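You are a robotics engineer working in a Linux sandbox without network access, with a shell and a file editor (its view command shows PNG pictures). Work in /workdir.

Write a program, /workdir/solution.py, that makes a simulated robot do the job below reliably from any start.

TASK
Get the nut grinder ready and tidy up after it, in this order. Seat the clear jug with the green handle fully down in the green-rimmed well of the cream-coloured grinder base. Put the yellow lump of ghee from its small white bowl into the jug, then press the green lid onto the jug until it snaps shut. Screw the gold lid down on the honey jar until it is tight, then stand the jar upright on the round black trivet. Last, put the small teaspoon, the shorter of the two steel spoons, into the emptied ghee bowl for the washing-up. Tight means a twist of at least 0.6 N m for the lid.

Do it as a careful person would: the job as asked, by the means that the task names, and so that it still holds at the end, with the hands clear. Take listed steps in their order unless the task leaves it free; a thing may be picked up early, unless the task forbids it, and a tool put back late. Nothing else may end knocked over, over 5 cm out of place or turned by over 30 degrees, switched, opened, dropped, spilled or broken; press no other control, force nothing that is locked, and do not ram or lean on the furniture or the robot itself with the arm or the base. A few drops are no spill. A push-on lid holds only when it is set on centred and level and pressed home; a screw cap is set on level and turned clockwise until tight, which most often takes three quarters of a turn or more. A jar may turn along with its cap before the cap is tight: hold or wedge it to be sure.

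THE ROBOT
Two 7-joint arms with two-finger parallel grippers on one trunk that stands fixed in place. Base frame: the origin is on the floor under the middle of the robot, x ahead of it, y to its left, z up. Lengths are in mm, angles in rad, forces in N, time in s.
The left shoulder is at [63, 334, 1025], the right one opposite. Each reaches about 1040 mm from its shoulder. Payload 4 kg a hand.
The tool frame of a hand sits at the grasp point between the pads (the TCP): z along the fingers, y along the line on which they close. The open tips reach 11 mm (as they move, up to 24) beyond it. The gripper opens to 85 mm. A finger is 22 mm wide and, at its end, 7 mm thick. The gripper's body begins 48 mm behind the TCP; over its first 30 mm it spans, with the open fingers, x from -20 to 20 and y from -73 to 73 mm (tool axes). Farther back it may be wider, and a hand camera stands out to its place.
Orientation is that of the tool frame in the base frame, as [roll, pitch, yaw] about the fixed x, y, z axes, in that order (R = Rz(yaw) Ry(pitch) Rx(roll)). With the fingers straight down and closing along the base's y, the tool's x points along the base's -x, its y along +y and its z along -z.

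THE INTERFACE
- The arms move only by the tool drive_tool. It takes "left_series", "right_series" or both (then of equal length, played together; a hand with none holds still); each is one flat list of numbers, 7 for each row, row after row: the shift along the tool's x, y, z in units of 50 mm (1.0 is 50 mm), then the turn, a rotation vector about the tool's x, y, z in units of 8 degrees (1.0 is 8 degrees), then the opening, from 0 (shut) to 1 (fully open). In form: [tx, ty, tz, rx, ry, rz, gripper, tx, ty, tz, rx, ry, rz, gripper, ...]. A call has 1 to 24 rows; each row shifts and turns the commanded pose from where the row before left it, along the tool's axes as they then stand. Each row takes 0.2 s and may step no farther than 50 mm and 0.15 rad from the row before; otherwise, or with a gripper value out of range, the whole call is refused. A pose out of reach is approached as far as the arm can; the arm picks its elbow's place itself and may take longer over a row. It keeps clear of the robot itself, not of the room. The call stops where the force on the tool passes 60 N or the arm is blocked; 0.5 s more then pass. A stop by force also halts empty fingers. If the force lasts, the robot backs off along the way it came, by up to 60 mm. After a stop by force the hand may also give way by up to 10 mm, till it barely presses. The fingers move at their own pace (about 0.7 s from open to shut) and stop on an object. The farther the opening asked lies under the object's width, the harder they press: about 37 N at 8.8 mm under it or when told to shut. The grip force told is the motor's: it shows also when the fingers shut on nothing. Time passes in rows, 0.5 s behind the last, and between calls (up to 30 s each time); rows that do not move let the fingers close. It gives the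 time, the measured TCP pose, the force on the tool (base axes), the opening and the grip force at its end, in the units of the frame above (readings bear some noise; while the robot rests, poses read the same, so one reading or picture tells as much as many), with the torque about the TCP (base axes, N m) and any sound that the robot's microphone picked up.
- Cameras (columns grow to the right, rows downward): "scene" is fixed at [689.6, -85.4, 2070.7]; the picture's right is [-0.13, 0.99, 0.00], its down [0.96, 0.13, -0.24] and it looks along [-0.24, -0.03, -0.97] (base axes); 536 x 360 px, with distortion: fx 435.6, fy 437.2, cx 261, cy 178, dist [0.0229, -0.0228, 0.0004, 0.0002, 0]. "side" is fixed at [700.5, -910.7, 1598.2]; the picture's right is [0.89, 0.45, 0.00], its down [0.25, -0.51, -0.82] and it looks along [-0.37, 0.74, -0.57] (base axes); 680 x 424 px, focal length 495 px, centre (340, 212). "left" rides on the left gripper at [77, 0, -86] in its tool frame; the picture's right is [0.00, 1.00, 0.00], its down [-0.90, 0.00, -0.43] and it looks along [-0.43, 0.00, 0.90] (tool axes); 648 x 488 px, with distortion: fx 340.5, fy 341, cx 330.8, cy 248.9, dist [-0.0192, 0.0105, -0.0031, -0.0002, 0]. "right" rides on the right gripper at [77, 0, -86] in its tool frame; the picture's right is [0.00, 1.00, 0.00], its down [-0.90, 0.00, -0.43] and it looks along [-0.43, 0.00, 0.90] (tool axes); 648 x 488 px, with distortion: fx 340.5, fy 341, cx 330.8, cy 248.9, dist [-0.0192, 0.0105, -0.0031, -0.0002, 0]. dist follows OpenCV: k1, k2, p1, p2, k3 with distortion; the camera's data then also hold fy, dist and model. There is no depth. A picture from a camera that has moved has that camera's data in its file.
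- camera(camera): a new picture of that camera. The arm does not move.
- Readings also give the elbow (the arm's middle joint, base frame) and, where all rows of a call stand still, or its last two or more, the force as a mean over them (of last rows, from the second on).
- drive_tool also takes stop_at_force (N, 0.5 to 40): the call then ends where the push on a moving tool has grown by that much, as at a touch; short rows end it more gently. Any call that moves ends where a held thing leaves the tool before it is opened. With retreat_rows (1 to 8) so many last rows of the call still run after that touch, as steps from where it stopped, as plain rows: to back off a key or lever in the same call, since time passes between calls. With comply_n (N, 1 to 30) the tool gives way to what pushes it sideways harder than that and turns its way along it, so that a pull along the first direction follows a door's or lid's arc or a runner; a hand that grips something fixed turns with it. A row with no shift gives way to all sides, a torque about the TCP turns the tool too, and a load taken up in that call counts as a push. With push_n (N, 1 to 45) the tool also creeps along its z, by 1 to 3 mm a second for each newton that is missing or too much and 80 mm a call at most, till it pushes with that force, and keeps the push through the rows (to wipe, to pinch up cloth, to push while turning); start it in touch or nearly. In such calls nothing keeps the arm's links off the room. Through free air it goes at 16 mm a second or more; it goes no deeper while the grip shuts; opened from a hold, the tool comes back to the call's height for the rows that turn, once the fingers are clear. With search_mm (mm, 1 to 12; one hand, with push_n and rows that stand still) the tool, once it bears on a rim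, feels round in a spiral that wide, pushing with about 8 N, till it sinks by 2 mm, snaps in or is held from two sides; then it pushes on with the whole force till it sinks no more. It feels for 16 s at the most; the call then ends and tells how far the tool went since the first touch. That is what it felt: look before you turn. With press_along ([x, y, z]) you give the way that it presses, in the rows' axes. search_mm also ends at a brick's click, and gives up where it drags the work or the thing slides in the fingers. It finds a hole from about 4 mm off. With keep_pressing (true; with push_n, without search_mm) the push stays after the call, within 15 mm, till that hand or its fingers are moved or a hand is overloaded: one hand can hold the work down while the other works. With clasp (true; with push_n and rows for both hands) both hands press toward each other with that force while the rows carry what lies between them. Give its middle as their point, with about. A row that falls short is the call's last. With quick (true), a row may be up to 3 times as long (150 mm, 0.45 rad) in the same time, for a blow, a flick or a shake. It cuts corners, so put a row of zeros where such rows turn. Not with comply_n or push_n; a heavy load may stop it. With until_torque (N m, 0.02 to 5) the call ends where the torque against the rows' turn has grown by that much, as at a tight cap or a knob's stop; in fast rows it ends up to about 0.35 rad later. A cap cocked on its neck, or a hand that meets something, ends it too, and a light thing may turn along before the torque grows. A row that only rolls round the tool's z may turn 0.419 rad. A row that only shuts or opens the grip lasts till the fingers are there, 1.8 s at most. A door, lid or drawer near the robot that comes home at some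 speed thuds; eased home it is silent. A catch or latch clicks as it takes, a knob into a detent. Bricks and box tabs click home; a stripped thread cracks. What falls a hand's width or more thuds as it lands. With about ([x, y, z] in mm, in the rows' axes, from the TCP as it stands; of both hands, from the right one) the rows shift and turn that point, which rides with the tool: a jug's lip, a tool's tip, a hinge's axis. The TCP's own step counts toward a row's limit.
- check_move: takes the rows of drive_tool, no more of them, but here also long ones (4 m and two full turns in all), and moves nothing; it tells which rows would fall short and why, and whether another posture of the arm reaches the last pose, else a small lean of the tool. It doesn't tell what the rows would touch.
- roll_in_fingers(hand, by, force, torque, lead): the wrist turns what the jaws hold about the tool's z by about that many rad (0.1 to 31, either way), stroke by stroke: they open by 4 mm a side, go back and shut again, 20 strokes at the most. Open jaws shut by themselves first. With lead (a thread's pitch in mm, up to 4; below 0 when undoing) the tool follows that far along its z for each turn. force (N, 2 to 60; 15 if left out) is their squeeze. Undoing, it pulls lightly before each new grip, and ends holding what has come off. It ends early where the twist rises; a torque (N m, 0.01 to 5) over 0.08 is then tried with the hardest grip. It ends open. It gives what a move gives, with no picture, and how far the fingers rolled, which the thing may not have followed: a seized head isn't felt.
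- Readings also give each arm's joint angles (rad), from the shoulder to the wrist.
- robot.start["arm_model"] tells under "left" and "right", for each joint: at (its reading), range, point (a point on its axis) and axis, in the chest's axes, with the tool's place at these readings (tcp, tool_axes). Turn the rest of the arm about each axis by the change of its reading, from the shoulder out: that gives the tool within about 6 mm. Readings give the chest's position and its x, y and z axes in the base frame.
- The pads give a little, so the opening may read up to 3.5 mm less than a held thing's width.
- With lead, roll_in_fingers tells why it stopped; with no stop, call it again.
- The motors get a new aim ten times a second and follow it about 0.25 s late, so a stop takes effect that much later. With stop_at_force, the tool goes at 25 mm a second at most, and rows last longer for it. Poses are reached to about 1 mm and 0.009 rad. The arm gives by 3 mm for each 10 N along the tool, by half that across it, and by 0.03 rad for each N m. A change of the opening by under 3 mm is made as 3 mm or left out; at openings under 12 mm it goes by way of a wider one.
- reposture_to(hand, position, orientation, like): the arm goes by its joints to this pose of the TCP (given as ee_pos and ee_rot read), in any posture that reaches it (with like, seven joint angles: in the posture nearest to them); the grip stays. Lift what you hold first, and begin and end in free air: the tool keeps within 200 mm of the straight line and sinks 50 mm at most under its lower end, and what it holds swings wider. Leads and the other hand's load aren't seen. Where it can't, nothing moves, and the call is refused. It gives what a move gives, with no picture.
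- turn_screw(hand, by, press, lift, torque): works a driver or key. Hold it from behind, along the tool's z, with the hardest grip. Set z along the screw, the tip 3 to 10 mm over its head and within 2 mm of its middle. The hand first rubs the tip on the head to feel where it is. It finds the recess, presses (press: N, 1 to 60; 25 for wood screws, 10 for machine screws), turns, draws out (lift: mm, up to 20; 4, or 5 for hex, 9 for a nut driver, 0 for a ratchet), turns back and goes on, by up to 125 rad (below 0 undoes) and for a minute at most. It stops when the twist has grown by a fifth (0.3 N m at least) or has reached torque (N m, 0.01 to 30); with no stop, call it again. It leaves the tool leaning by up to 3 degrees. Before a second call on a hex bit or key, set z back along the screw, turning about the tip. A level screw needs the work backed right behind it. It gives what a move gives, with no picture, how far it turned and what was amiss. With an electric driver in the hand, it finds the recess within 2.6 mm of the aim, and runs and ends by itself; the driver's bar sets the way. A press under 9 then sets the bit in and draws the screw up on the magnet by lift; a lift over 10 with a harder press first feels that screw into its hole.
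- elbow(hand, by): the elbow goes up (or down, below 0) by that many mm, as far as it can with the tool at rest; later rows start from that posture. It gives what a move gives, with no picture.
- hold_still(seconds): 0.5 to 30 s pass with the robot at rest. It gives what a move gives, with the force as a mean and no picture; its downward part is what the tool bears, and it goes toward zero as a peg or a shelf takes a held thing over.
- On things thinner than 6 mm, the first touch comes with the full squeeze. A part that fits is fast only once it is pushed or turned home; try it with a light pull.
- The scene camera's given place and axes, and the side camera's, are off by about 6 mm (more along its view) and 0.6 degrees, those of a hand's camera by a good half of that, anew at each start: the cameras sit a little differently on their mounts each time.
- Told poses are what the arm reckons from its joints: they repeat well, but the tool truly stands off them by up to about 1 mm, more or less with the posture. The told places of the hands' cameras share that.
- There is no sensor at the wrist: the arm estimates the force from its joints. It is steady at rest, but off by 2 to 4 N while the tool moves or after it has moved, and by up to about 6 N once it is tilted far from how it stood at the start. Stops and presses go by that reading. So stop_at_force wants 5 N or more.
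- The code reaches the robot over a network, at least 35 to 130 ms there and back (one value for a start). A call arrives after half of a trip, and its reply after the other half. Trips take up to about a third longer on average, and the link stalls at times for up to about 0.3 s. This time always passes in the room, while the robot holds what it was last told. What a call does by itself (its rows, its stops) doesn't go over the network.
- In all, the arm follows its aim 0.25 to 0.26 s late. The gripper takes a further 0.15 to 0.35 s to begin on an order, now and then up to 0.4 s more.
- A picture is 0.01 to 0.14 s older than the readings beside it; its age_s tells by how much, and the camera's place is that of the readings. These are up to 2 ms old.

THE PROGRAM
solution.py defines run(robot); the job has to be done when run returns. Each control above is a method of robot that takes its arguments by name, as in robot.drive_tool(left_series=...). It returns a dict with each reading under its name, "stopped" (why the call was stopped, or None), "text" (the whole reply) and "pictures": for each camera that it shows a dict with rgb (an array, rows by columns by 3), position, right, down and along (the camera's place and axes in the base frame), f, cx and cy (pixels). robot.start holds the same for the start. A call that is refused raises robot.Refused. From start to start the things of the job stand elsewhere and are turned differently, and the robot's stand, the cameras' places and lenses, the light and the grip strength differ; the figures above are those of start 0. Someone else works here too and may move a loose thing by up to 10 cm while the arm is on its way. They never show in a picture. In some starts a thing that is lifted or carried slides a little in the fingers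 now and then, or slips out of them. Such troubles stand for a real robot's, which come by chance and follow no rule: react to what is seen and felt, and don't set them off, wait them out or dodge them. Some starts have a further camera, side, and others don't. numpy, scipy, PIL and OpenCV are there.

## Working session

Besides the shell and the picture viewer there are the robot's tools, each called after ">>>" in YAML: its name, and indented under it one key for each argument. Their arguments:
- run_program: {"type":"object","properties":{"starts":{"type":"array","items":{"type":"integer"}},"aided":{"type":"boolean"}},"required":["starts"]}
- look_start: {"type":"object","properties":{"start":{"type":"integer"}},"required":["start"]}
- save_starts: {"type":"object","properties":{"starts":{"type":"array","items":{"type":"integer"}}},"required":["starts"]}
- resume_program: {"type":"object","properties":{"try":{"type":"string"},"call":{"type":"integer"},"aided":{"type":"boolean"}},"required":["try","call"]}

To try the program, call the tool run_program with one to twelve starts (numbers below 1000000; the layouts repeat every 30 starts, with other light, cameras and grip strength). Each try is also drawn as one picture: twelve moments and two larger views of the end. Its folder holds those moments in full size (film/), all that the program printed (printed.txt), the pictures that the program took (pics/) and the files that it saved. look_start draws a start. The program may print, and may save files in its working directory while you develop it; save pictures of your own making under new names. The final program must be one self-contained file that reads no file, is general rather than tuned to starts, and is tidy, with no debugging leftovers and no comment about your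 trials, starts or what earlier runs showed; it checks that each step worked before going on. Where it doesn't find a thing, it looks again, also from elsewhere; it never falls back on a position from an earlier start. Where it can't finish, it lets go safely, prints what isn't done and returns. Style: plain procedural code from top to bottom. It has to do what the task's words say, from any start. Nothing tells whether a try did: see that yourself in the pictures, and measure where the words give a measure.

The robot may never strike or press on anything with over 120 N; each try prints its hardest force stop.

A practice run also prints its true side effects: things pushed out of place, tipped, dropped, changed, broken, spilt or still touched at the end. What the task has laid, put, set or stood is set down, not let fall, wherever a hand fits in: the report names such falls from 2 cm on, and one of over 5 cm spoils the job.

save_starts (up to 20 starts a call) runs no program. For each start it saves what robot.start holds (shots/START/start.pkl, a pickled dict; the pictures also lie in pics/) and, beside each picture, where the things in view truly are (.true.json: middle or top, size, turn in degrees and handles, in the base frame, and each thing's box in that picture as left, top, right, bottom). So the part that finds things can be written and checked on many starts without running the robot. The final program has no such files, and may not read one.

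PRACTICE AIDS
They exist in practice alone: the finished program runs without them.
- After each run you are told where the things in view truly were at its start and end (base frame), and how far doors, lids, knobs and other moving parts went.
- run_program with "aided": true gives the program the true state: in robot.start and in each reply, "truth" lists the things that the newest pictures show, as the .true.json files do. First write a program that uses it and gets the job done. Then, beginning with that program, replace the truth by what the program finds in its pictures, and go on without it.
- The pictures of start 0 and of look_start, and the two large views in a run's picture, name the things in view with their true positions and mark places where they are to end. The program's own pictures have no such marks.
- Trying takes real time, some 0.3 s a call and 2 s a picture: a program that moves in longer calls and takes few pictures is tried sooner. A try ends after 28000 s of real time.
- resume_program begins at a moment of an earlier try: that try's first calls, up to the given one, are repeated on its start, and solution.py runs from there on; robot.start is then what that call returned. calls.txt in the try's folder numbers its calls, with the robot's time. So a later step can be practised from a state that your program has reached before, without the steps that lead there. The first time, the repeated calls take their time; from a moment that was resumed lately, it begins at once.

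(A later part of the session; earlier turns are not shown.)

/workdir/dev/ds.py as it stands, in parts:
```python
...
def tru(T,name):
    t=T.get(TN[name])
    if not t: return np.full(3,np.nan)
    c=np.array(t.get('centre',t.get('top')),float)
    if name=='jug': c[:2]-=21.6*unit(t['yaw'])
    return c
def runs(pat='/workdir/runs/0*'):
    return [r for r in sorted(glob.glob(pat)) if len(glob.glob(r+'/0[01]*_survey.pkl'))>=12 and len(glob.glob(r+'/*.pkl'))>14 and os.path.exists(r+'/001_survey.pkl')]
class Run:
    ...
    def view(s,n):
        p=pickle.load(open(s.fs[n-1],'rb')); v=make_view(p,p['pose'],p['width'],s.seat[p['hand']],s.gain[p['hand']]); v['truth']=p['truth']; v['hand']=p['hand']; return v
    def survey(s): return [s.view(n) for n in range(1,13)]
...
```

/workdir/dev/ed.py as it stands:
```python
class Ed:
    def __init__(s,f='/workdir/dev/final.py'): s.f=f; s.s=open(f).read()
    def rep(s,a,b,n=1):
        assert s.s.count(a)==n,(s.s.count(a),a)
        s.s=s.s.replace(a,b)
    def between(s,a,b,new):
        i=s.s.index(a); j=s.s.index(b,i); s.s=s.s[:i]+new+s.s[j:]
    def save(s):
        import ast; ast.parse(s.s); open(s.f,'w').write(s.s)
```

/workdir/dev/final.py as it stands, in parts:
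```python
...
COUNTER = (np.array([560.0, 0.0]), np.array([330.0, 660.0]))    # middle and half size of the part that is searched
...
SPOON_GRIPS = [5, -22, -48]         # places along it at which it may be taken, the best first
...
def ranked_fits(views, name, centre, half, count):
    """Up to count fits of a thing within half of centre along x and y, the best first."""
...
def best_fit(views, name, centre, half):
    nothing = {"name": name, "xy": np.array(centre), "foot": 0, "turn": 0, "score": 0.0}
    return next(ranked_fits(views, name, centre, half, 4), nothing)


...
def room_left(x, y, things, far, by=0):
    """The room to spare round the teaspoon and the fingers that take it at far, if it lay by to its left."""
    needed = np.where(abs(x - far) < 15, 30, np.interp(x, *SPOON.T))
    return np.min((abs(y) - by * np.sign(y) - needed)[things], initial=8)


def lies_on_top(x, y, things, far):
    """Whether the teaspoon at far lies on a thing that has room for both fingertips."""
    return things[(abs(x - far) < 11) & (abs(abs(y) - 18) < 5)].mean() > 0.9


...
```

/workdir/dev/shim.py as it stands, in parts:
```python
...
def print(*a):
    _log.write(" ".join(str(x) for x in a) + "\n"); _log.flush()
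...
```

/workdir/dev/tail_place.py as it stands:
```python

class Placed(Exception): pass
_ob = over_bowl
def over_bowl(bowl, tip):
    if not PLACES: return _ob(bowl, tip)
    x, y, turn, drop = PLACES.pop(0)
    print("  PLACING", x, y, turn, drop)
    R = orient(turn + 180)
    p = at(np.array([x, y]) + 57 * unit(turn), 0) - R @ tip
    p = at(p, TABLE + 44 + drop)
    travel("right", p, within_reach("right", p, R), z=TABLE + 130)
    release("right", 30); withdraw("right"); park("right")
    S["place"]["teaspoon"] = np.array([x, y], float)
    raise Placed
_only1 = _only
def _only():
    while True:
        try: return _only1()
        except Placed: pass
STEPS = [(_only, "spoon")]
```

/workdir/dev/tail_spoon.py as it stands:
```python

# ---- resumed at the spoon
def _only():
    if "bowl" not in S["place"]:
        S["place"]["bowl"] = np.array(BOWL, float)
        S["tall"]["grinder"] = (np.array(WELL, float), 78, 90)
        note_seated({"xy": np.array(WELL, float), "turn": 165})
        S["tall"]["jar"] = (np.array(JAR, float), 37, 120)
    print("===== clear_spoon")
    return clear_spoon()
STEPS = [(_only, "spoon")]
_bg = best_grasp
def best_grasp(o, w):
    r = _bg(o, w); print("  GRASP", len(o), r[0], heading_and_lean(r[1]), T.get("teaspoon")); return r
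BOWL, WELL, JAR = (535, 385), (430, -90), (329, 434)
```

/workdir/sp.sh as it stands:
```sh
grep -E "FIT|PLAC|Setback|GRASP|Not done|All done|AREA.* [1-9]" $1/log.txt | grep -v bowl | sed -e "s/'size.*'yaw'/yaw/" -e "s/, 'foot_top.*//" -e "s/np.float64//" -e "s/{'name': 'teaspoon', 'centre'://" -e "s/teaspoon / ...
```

```bash
cd /workdir/dev; python3 - <<'E'
from ed import Ed
e=Ed()
e.rep('''    on_top = [far for far in SPOON_GRIPS if lies_on_top(*around, far)]
    grips = on_top + [far for far in SPOON_GRIPS if room_left(*around, far) > 0]
''','''    on_top = lies_on_top(*around, SPOON_GRIPS[-1])
    grips = SPOON_GRIPS[-1:] if on_top else [far for far in SPOON_GRIPS if room_left(*around, far) > 0]
''')
e.rep("Takes the teaspoon by its neck and lays it","Takes the teaspoon by its neck or its handle and lays it")
e.save()
E
cd ..; sed -n '/^def spoon_surroundings/,/^STEPS/p' dev/final.py; (cat dev/final.py dev/shim.py dev/tail_spoon.py dev/tail_place.py; echo "PLACES=[(710,-130,90,2)]")  > solution.py
```

```text
def spoon_surroundings(views, spoon):
    """Places along and across the teaspoon, and whether a pale or green thing is there beside it."""
    cells = grid(np.zeros(2), (72, 80), 1.5)
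    points = at(spoon["xy"] + cells @ unit(spoon["turn"] + np.array([0, 90])), TABLE + 15)
    bare = np.any([sample(view, "white", points) + sample(view, "green", points) < 0.5 for view in views], 0)
    x, y = np.moveaxis(cells, -1, 0)
    beside = abs(y) > np.interp(x, *SPOON.T) + 4
    return x, y, cv2.morphologyEx(np.uint8(~bare & beside), cv2.MORPH_OPEN, np.ones((3, 3))) > 0


def room_left(x, y, things, far, by=0):
    """The room to spare round the teaspoon and the fingers that take it at far, if it lay by to its left."""
    needed = np.where(abs(x - far) < 15, 30, np.interp(x, *SPOON.T))
    return np.min((abs(y) - by * np.sign(y) - needed)[things], initial=8)


def lies_on_top(x, y, things, far):
    """Whether the teaspoon at far lies on a thing that has room for both fingertips."""
    return things[(abs(x - far) < 11) & (abs(abs(y) - 18) < 5)].mean() > 0.9


def slide_spoon(spoon, by):
    """Sets the shut fingertips in the teaspoon's head and draws it sideways over the counter."""
    head = at(spoon["xy"] + 46 * unit(spoon["turn"]), TABLE + 6)
    p, R = best_grasp(fingertips_at(head, spoon["turn"] + 90, 0) + fingertips_at(head, spoon["turn"] - 90, 0), 0)
    S["opening"]["right"] = 58
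    if not travel("right", p + 55 * UP, R):
        raise Setback("something is in the way of the right hand")
    confirm("right", spoon)
    grip("right", 0)
    if not move("right", p - 10 * UP, step=3, touch=5) or pose("right")[0][2] > p[2] + 8:
        S["barred"].append((p, R))
        raise Setback("the fingertips did not get into the teaspoon's head")
    aside = S["aim"]["right"][0] + at(by * unit(spoon["turn"] + 90), 0)
    drive("right", rows_to("right", aside, R, 3, 8), push_n=6)
    S["aim"]["right"] = pose("right")
    shift("right", 30 * UP, step=10)


def clear_spoon():
    """Takes the teaspoon by its neck or its handle and lays it in the bowl, head first."""
    bowl = locate("left", "bowl")
    if area_of(bowl["views"], "streaked", bowl["xy"], 45, 25) > 150:
        return True
    spoon = locate("right", "teaspoon")
    along = unit(spoon["turn"])
    around = spoon_surroundings(spoon["views"], spoon)
    if room_left(*around, SPOON_GRIPS[0]) <= 0:
        # A glare looks like a thing in the way, but does not stay put in a second view.
        around = spoon_surroundings([*spoon["views"], look("right", spoon["xy"] - 100 * along)], spoon)
    on_top = lies_on_top(*around, SPOON_GRIPS[-1])
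    grips = SPOON_GRIPS[-1:] if on_top else [far for far in SPOON_GRIPS if room_left(*around, far) > 0]
    if not grips:
        slide_spoon(spoon, max(range(-40, 41, 5), key=lambda by: room_left(*around, SPOON_GRIPS[0], by) - abs(by) / 10))
        return False
    options = [option for far in grips for option in
               fingertips_at(at(spoon["xy"] + far * along, TABLE + 2.5), spoon["turn"] + 180, 2 * abs(far))]
    reach_down("right", spoon, *best_grasp(options, 28), 28, slack=24 if on_top else 8)
    if on_top:
        # The thin handle may lie flat there, so the fingertips have to slide on the surface.
        shift("right", -3 * UP)
    foot, axes = take("right", spoon, (1.5, 14))
    tip = foot + axes @ at(57 * along, 9.5)
    shift("right", 30 * UP, step=10)
    p, R = over_bowl(bowl["xy"], tip)
    before = at(p[:2] - 80 * unit(outward("right", p)), HIGH)
    rise("right", step=30)
    move("right", before, within_reach("right", before, R), step=30)
    move("right", p + 70 * UP, within_reach("right", p + 70 * UP, R), step=20)
    p, R = over_bowl(watch("left", "bowl", -60), tip)
    move("right", p + 70 * UP, within_reach("right", p + 70 * UP, R), step=20)
    move("right", p + 20 * UP, R, step=10)
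    if not move("right", p - 25 * UP, step=2, touch=5):
        raise Setback("the teaspoon did not meet the bowl")
    release("right", 25)
    withdraw("right")
    return False


STEPS = [(seat_jug, "seat the jug in the grinder's well"),
```

>>> resume_program:
  try: "056_start5031"
  call: 408
  aided: true

```text
start 5031: the program ran to its end; ended at 1066 s after 123 calls; force stops 0; side effects: none; picture: runs/069_start5031/film.png
truly, at the start (base frame, mm): grinder jug middle [520.0, -278.0, 955.0], turned 90.0 degrees; grinder well top [430.0, -90.0, 973.0], turned 90.0 degrees; ghee lump middle [534.0, 386.0, 919.0]; honey jar middle [314.0, 265.0, 948.0], turned -26.0 degrees; trivet middle [328.0, 434.0, 909.0], turned -168.0 degrees; teaspoon middle [580.0, -130.0, 907.0], turned 90.0 degrees; ghee bowl middle [535.0, 385.0, 925.0], turned 90.0 degrees; lid middle [410.0, 210.0, 907.0], turned 90.0 degrees; nut grinder middle [443.0, -90.0, 944.0], turned 90.0 degrees; nut grinder plug middle [337.0, -280.0, 978.0], turned 90.0 degrees; pulse key middle [519.0, -90.0, 931.0], slid to -0.0 (shut 0.0, open 2.0); nut grinder cord middle [372.0, -228.0, 910.0]; pumpkin seed bowl middle [540.0, 269.0, 925.0], turned 90.0 degrees; cashew bowl middle [596.0, 168.0, 925.0], turned 90.0 degrees; date middle [624.0, 279.0, 947.0], turned 87.0 degrees; date middle [607.0, 313.0, 941.0], turned 90.0 degrees
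truly, at the end (base frame, mm): grinder jug middle [410.0, -83.0, 1029.0], turned 162.0 degrees; honey jar middle [329.0, 434.0, 966.0], turned -27.0 degrees; trivet middle [328.0, 434.0, 909.0], turned -168.0 degrees; teaspoon middle [550.0, 406.0, 941.0], turned -121.0 degrees; ghee bowl middle [529.0, 376.0, 925.0], turned 92.0 degrees; lid middle [329.0, 434.0, 1011.0], turned 131.0 degrees; nut grinder plug middle [337.0, -280.0, 978.0], turned 90.0 degrees; side plate middle [430.0, -500.0, 910.0], turned 90.0 degrees; nut grinder cord middle [372.0, -228.0, 910.0]; pumpkin seed bowl middle [539.0, 267.0, 926.0], turned 92.0 degrees; date middle [607.0, 313.0, 941.0], turned 90.0 degrees; grinder lid middle [430.0, -90.0, 1093.0], turned 88.0 degrees; wooden spatula middle [590.0, 595.0, 906.0], turned 178.0 degrees; cardamom bowl middle [636.0, 442.0, 925.0], turned 90.0 degrees; date middle [629.0, 348.0, 937.0], turned 35.0 degrees; date middle [624.0, 279.0, 947.0], turned 87.0 degrees
truly, parts that move: pulse key slides from 0 (shut) to 2 (open) mm: -0 at the start, -0 to -0 on the way, -0 at the end; kitchen scale tare button slides from 0 (shut) to 2 (open) mm: -0 at the start, -0 to -0 on the way, -0 at the end
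```

```bash
cd /workdir; sh sp.sh runs/069_start5031 | head -40; cat dev/final.py dev/shim.py dev/tail_spoon.py > solution.py
```

```text
  PLACES err [2, 416, 683]
  FIT look #14 [ 703.8 -201.2] foot 0 turn 233 score 1.08 err [-0.2 -0.2]
  GRASP 17 [ 730.3 -163.4  925.4] ((53.0), array([5.8, 1.4]))  [704.0, -201.0, 917.0], yaw: -126.0, 'tilt': 12
  FIT close #16 [ 702.5 -203.4] foot 0 turn 233 score 0.82 err [-1.5 -2.4]
  FIT close #17 [ 700.4 -206.9] foot 0 turn 233 score 0.81 err [-3.6 -5.9]
  PLACING 710 -130 90 2
  FIT look #19 [ 711.7 -126.8] foot 0 turn 88 score 0.86 err [-0.3  4.2]
  FIT survey #20 [ 711.8 -127.8] foot 0 turn 89 score 0.80 err [-0.2  3.2]
  FIT close #20 [ 712.2 -128.4] foot 0 turn 90 score 0.79 err [0.2 2.6]
  GRASP 17 [ 710.2 -176.   925.5] ((-91.0), array([1.9, 0.5]))  [712.0, -131.0, 925.0], yaw: 90.0, 'tilt': 18
  FIT close #22 [ 714.  -121.1] foot 0 turn 88 score 0.64 err [2.  9.9]
  FIT close #23 [ 710.2 -124.1] foot 0 turn 91 score 0.60 err [-1.8  6.9]
  FIT look #26 [ 695.5 -130.4] foot 0 turn 103 score 0.75 err [-0.5  2.6]
  FIT look #27 [ 695.2 -130.2] foot 0 turn 103 score 0.73 err [-0.8  2.8]
  FIT survey #28 [ 695.2 -130. ] foot 0 turn 103 score 0.77 err [-0.8  3. ]
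  FIT close #28 [ 695.3 -130.5] foot 0 turn 103 score 0.83 err [-0.7  2.5]
  GRASP 17 [ 705.6 -176.8  925.5] ((-77.0), array([1. , 0.2]))  [696.0, -133.0, 925.0], yaw: 104.0, 'tilt': 18
  FIT close #30 [ 693.8 -123. ] foot 0 turn 105 score 0.60 err [-2.2 10. ]
  FIT close #31 [ 691.8 -127.2] foot 0 turn 105 score 0.51 err [-4.2  5.8]
  AREA streaked 774
All done.
```

>>> resume_program:
  try: "056_start5031"
  call: 340
  aided: true

```text
start 5031: the program ran to its end; ended at 800 s after 73 calls; force stops 0; side effects: none; picture: runs/070_start5031/film.png
truly, at the start (base frame, mm): grinder jug middle [520.0, -278.0, 955.0], turned 90.0 degrees; grinder well top [430.0, -90.0, 973.0], turned 90.0 degrees; ghee lump middle [534.0, 386.0, 919.0]; honey jar middle [314.0, 265.0, 948.0], turned -26.0 degrees; trivet middle [328.0, 434.0, 909.0], turned -168.0 degrees; teaspoon middle [580.0, -130.0, 907.0], turned 90.0 degrees; ghee bowl middle [535.0, 385.0, 925.0], turned 90.0 degrees; lid middle [410.0, 210.0, 907.0], turned 90.0 degrees; nut grinder middle [443.0, -90.0, 944.0], turned 90.0 degrees; nut grinder plug middle [337.0, -280.0, 978.0], turned 90.0 degrees; pulse key middle [519.0, -90.0, 931.0], slid to -0.0 (shut 0.0, open 2.0); nut grinder cord middle [372.0, -228.0, 910.0]; pumpkin seed bowl middle [540.0, 269.0, 925.0], turned 90.0 degrees; cashew bowl middle [596.0, 168.0, 925.0], turned 90.0 degrees; date middle [624.0, 279.0, 947.0], turned 87.0 degrees; date middle [607.0, 313.0, 941.0], turned 90.0 degrees
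truly, at the end (base frame, mm): grinder jug middle [410.0, -83.0, 1029.0], turned 162.0 degrees; honey jar middle [329.0, 434.0, 966.0], turned -27.0 degrees; trivet middle [328.0, 434.0, 909.0], turned -168.0 degrees; teaspoon middle [559.0, 417.0, 942.0], turned -115.0 degrees; ghee bowl middle [535.0, 385.0, 925.0], turned 90.0 degrees; lid middle [329.0, 434.0, 1011.0], turned 131.0 degrees; nut grinder plug middle [337.0, -280.0, 978.0], turned 90.0 degrees; side plate middle [430.0, -500.0, 910.0], turned 90.0 degrees; nut grinder cord middle [372.0, -228.0, 910.0]; pumpkin seed bowl middle [540.0, 269.0, 925.0], turned 90.0 degrees; date middle [607.0, 313.0, 941.0], turned 90.0 degrees; grinder lid middle [430.0, -90.0, 1093.0], turned 88.0 degrees; wooden spatula middle [590.0, 595.0, 906.0], turned 178.0 degrees; cardamom bowl middle [636.0, 442.0, 925.0], turned 90.0 degrees; date middle [629.0, 348.0, 937.0], turned 35.0 degrees; date middle [624.0, 279.0, 947.0], turned 87.0 degrees
truly, parts that move: pulse key slides from 0 (shut) to 2 (open) mm: -0 at the start, -0 to -0 on the way, -0 at the end; kitchen scale tare button slides from 0 (shut) to 2 (open) mm: -0 at the start, -0 to -0 on the way, -0 at the end
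```

```bash
cd /workdir; sh sp.sh runs/070_start5031 | head -40; cp dev/final_v7.py solution.py
```

```text
  PLACES err [1, 406, 396]
  FIT look #14 [ 650.4 -224.4] foot 0 turn 134 score 1.14 err [0.4 0.6]
  GRASP 34 [ 618.5 -191.4  929. ] ((-136.0), array([0., 0.]))  [650.0, -225.0, 911.0], yaw: 134.0, 'tilt': 8
  FIT close #16 [ 650.3 -222.5] foot 0 turn 131 score 0.86 err [0.3 2.5]
  FIT look #18 [ 645.  -229.8] foot 0 turn 134 score 1.21 err [-0.   0.2]
  GRASP 17 [ 660.3 -245.6  925.5] ((-46.0), array([0., 0.]))  [645.0, -230.0, 911.0], yaw: 135.0, 'tilt': 17
  FIT close #20 [ 643.  -227.6] foot 0 turn 133 score 0.91 err [-2.   2.4]
  FIT close #21 [ 642.3 -226.2] foot 0 turn 133 score 0.85 err [-2.7  3.8]
  AREA streaked 727
All done.
```

```bash
cd /workdir; awk '/FIT close #23/,/FIT look #26/' runs/069_start5031/log.txt | cut -c1-105 | head -30;  awk '/FIT close #31/,/All done/' runs/069_start5031/log.txt | cut -c1-105 | head -16
```

```text
  FIT close #23 teaspoon [ 710.2 -124.1] foot 0 turn 91 score 0.60 err [-1.8  6.9]
932.4 r n1 [710.0, -176.7, 941.8] F[-0.9, -1.9, 3.7] w28.1 f0.0 tw0.04 J[0.4, 1.0, 0.6, 0.7, -0.5, 1.5, -
933.8 r n1 [711.1, -176.4, 947.5] F[-1.8, -1.1, 9.6] w3.1 f27.1 tw-0.08 J[0.4, 1.0, 0.6, 0.7, -0.5, 1.5, 
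935.0 r n3 [709.7, -176.2, 969.8] F[-0.9, -0.8, -0.5] w3.1 f26.5 tw-0.06 J[0.4, 1.0, 0.6, 0.6, -0.5, 1.6,
937.0 r n7 [710.0, -175.6, 1164.7] F[-1.7, -1.0, -2.8] w3.1 f27.0 tw0.07 J[0.4, 0.7, 0.6, 0.5, -0.4, 1.6,
942.2 r n23 [511.0, 353.6, 1164.5] F[-3.0, -0.6, -3.0] w3.1 f26.8 tw-0.20 J[1.0, 0.7, 0.2, 0.7, -0.1, 0.9
944.0 r n6 [555.1, 420.1, 1084.7] F[-2.9, -1.2, -2.8] w3.1 f26.8 tw-0.26 J[1.0, 1.0, 0.1, 0.5, -0.2, 0.8,
947.5 l n15 [433.4, 564.2, 1165.7] F[-1.5, -0.9, 0.5] w85.2 f0.0 tw-0.30 J[-0.8, 0.4, 0.2, 1.1, -0.7, 1.9
  FIT close #24 bowl [534.4 385.7] foot 0 turn 0 score 1.81 err [-0.6  0.7]
948.6 r n1 [554.7, 420.5, 1083.9] F[-3.7, -0.9, -2.1] w3.1 f26.6 tw-0.32 J[1.0, 1.0, 0.1, 0.5, -0.2, 0.8,
950.2 r n5 [554.9, 420.5, 1034.1] F[-3.2, -2.1, -1.9] w3.1 f26.8 tw-0.21 J[1.0, 1.0, 0.1, 0.5, -0.1, 0.8,
955.5 r n23 [554.7, 421.0, 989.4] F[-2.3, 1.2, 0.4] w2.4 f25.5 tw-0.23 J[1.0, 1.0, 0.1, 0.6, -0.2, 0.7, 0
Setback while trying to spoon: the teaspoon did not meet the bowl
959.1 l n15 [350.1, 459.7, 1199.8] F[-0.1, 0.7, 0.1] w85.2 f0.1 tw-0.18 J[-0.2, 0.0, 0.2, 1.4, -0.0, 1.8,
961.7 r n9 [556.0, 421.3, 1163.5] F[-3.2, -0.7, -3.2] w2.4 f26.5 tw-0.27 J[1.0, 0.9, 0.1, 0.5, -0.1, 0.7,
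969.1 r n31 [710.7, -176.2, 1164.3] F[-0.5, 1.0, -0.9] w2.4 f26.1 tw-0.04 J[0.4, 0.7, 0.5, 0.5, -0.4, 1.6
977.9 r n11 [711.2, -175.7, 959.4] F[-0.3, -1.1, 0.2] w2.4 f26.2 tw0.05 J[0.4, 1.0, 0.6, 0.6, -0.4, 1.6, 
979.9 r n20 [711.0, -175.3, 951.6] F[-0.8, -0.8, 2.0] w2.4 f26.1 tw0.10 J[0.4, 1.0, 0.5, 0.6, -0.4, 1.6, 
981.1 r n1 [711.1, -175.3, 951.6] F[-0.8, -0.9, 1.6] w28.1 f0.1 tw0.09 J[0.4, 1.0, 0.5, 0.6, -0.4, 1.6, -
982.5 r n4 [708.8, -176.1, 1011.9] F[-1.6, -0.7, -1.1] w28.1 f0.0 tw-0.01 J[0.4, 0.9, 0.5, 0.5, -0.4, 1.7
983.9 r n4 [709.5, -176.7, 1164.5] F[-0.6, 0.3, -0.6] w28.1 f0.1 tw0.01 J[0.4, 0.7, 0.5, 0.5, -0.4, 1.6, 
986.9 r n11 [349.7, -459.9, 1200.6] F[-0.1, -1.1, 0.6] w28.1 f0.2 tw-0.08 J[0.1, 0.0, 0.5, 1.4, -0.0, 1.8
===== clear_spoon
989.2 l n5 [491.5, 382.9, 1172.7] F[-0.8, 0.2, 0.9] w85.2 f0.1 tw0.04 J[-0.1, 0.0, 0.1, 1.5, -0.0, 1.3, 0
  FIT look #25 bowl [529.1 378.3] foot 0 turn 0 score 1.92 err [0.1 2.3]
  AREA streaked 0
991.2 l n5 [348.4, 461.0, 1200.3] F[-0.5, 0.5, 1.5] w85.2 f0.1 tw-0.01 J[-0.2, 0.0, 0.2, 1.4, -0.0, 1.8, 
994.9 r n11 [671.6, -141.5, 1172.1] F[-1.2, -1.2, -2.2] w85.2 f0.1 tw0.02 J[0.4, 0.6, 0.3, 0.7, -0.2, 1.5
  FIT look #26 teaspoon [ 695.5 -130.4] foot 0 turn 103 score 0.75 err [-0.5  2.6]
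  FIT close #31 teaspoon [ 691.8 -127.2] foot 0 turn 105 score 0.51 err [-4.2  5.8]
1025.4 r n1 [705.4, -177.3, 941.6] F[-1.8, -2.6, 3.5] w28.3 f0.3 tw0.06 J[0.4, 1.0, 0.6, 0.7, -0.5, 1.5, 
1026.6 r n1 [705.8, -176.3, 944.7] F[-0.6, -0.9, 7.8] w3.1 f27.5 tw-0.05 J[0.4, 1.0, 0.6, 0.7, -0.5, 1.5,
1027.8 r n3 [705.5, -176.9, 969.4] F[-0.2, -1.4, -0.8] w3.1 f27.4 tw-0.12 J[0.4, 1.0, 0.6, 0.6, -0.5, 1.6
1029.8 r n7 [706.0, -176.0, 1165.1] F[-1.6, -1.4, -0.2] w3.1 f27.2 tw-0.01 J[0.4, 0.7, 0.6, 0.5, -0.4, 1.
1034.6 r n21 [509.1, 348.8, 1163.1] F[-2.3, -1.0, -1.8] w3.1 f27.3 tw-0.20 J[1.0, 0.7, 0.2, 0.7, -0.2, 0.
1036.6 r n6 [553.1, 415.0, 1078.7] F[-3.2, -1.6, -0.3] w3.1 f27.4 tw-0.19 J[1.0, 1.0, 0.2, 0.5, -0.2, 0.8
1040.9 l n15 [427.4, 553.9, 1165.4] F[-1.1, -0.9, 0.6] w85.2 f0.1 tw-0.28 J[-0.8, 0.4, 0.2, 1.2, -0.6, 1.
  FIT close #32 bowl [528.7 378.1] foot 0 turn 0 score 1.86 err [-0.3  2.1]
1041.9 r n1 [552.8, 415.0, 1079.4] F[-2.0, -0.6, -2.8] w3.1 f27.5 tw-0.28 J[1.0, 1.0, 0.2, 0.5, -0.2, 0.8
1044.3 r n5 [552.8, 415.0, 1029.0] F[-2.9, -0.9, -1.7] w3.1 f27.1 tw-0.29 J[1.0, 1.0, 0.2, 0.5, -0.2, 0.8
1048.8 r n23 [552.4, 415.8, 997.3] F[-1.9, 0.1, 0.2] w3.1 f27.2 tw-0.30 J[1.0, 1.0, 0.1, 0.6, -0.2, 0.7, 
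1050.0 r n1 [552.4, 415.7, 997.2] F[-2.1, -0.7, -0.4] w24.7 f0.1 tw-0.29 J[1.0, 1.0, 0.1, 0.6, -0.2, 0.7,
1051.4 r n3 [528.3, 380.1, 1039.9] F[-2.0, -0.7, -1.8] w24.7 f0.0 tw-0.29 J[1.0, 0.9, 0.1, 0.8, -0.2, 0.7
===== clear_spoon
1052.7 r n3 [529.6, 379.8, 1163.7] F[-1.8, -0.7, -2.1] w24.7 f0.0 tw-0.26 J[1.0, 0.8, 0.1, 0.5, -0.1, 1.0
```

```bash
cd /workdir/dev; cat > s7.py <<'E'
from ds import *
import multiprocessing as mp
def job(d):
    R=Run(d); V=R.survey(); t=tru(R.T,'teaspoon')
    fits=list(ranked_fits(V,'teaspoon',*COUNTER,10))
    true=[f['score'] for f in fits if norm(f['xy']-t[:2])<8]; false=[f['score'] for f in fits if norm(f['xy']-t[:2])>60]
    looks=[]
    for n,name,xy,foot,turn,score in R.fits('look'):
        if name=='teaspoon':
            v=R.view(n); t=tru(v['truth'],'teaspoon')
            if norm(xy-t[:2])<8:
                f=best_fit([v],'teaspoon',xy,110); looks.append((round(float(f['score']),2),round(float(norm(f['xy']-t[:2])),1)))
    return d[-12:],max(true,default=0),max(false,default=0),looks
if __name__=='__main__':
    cv2.setNumThreads(1)
    with mp.Pool(2) as P: o=P.map(job,[d for d in runs() if '5031' not in d],chunksize=1)
    for x in sorted(o,key=lambda x:x[1]-x[2])[:6]: print(x)
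    L=np.array(sum([x[3] for x in o],[])); print(len(o),len(L),L[:,0].min(),L[:,1].max())
E
time python3 s7.py
```

```text
Still running in the background as job /tmp/bash_jobs.1000/beb91c13351f (pid 32221).
```

```bash
cat /tmp/bash_jobs.1000/beb91c13351f/stdout /tmp/bash_jobs.1000/beb91c13351f/stderr; cd /workdir; cp dev/final.py dev/final_v8.py; cp dev/final.py solution.py; python3 -m pyflakes solution.py 2>&1 | head; awk 'length>124' solution.py | wc -l
```

```text
('044_start229', np.float64(0.9222729833480809), np.float64(0.8116316221111965), [(1.31, 0.7), (1.07, 0.7), (1.16, 0.7)])
('038_start229', np.float64(0.9368860953037011), np.float64(0.7835928960023465), [])
('035_start180', np.float64(0.907211360713033), np.float64(0.7342334689697224), [(1.33, 0.5)])
('045_start342', np.float64(0.8671220832443333), np.float64(0.6852051076918932), [(1.3, 1.0)])
('044_start343', np.float64(0.9305976845086527), np.float64(0.7198420861423929), [(1.33, 1.4)])
('54_start5027', np.float64(0.8531554098547197), np.float64(0.6390097258029667), [(1.25, 1.9), (1.38, 1.5), (1.3, 1.4)])
40 53 0.93 3.1

real	9m51.133s
user	18m58.012s
sys	0m9.328s
python3.13: No module named pyflakes
0
```

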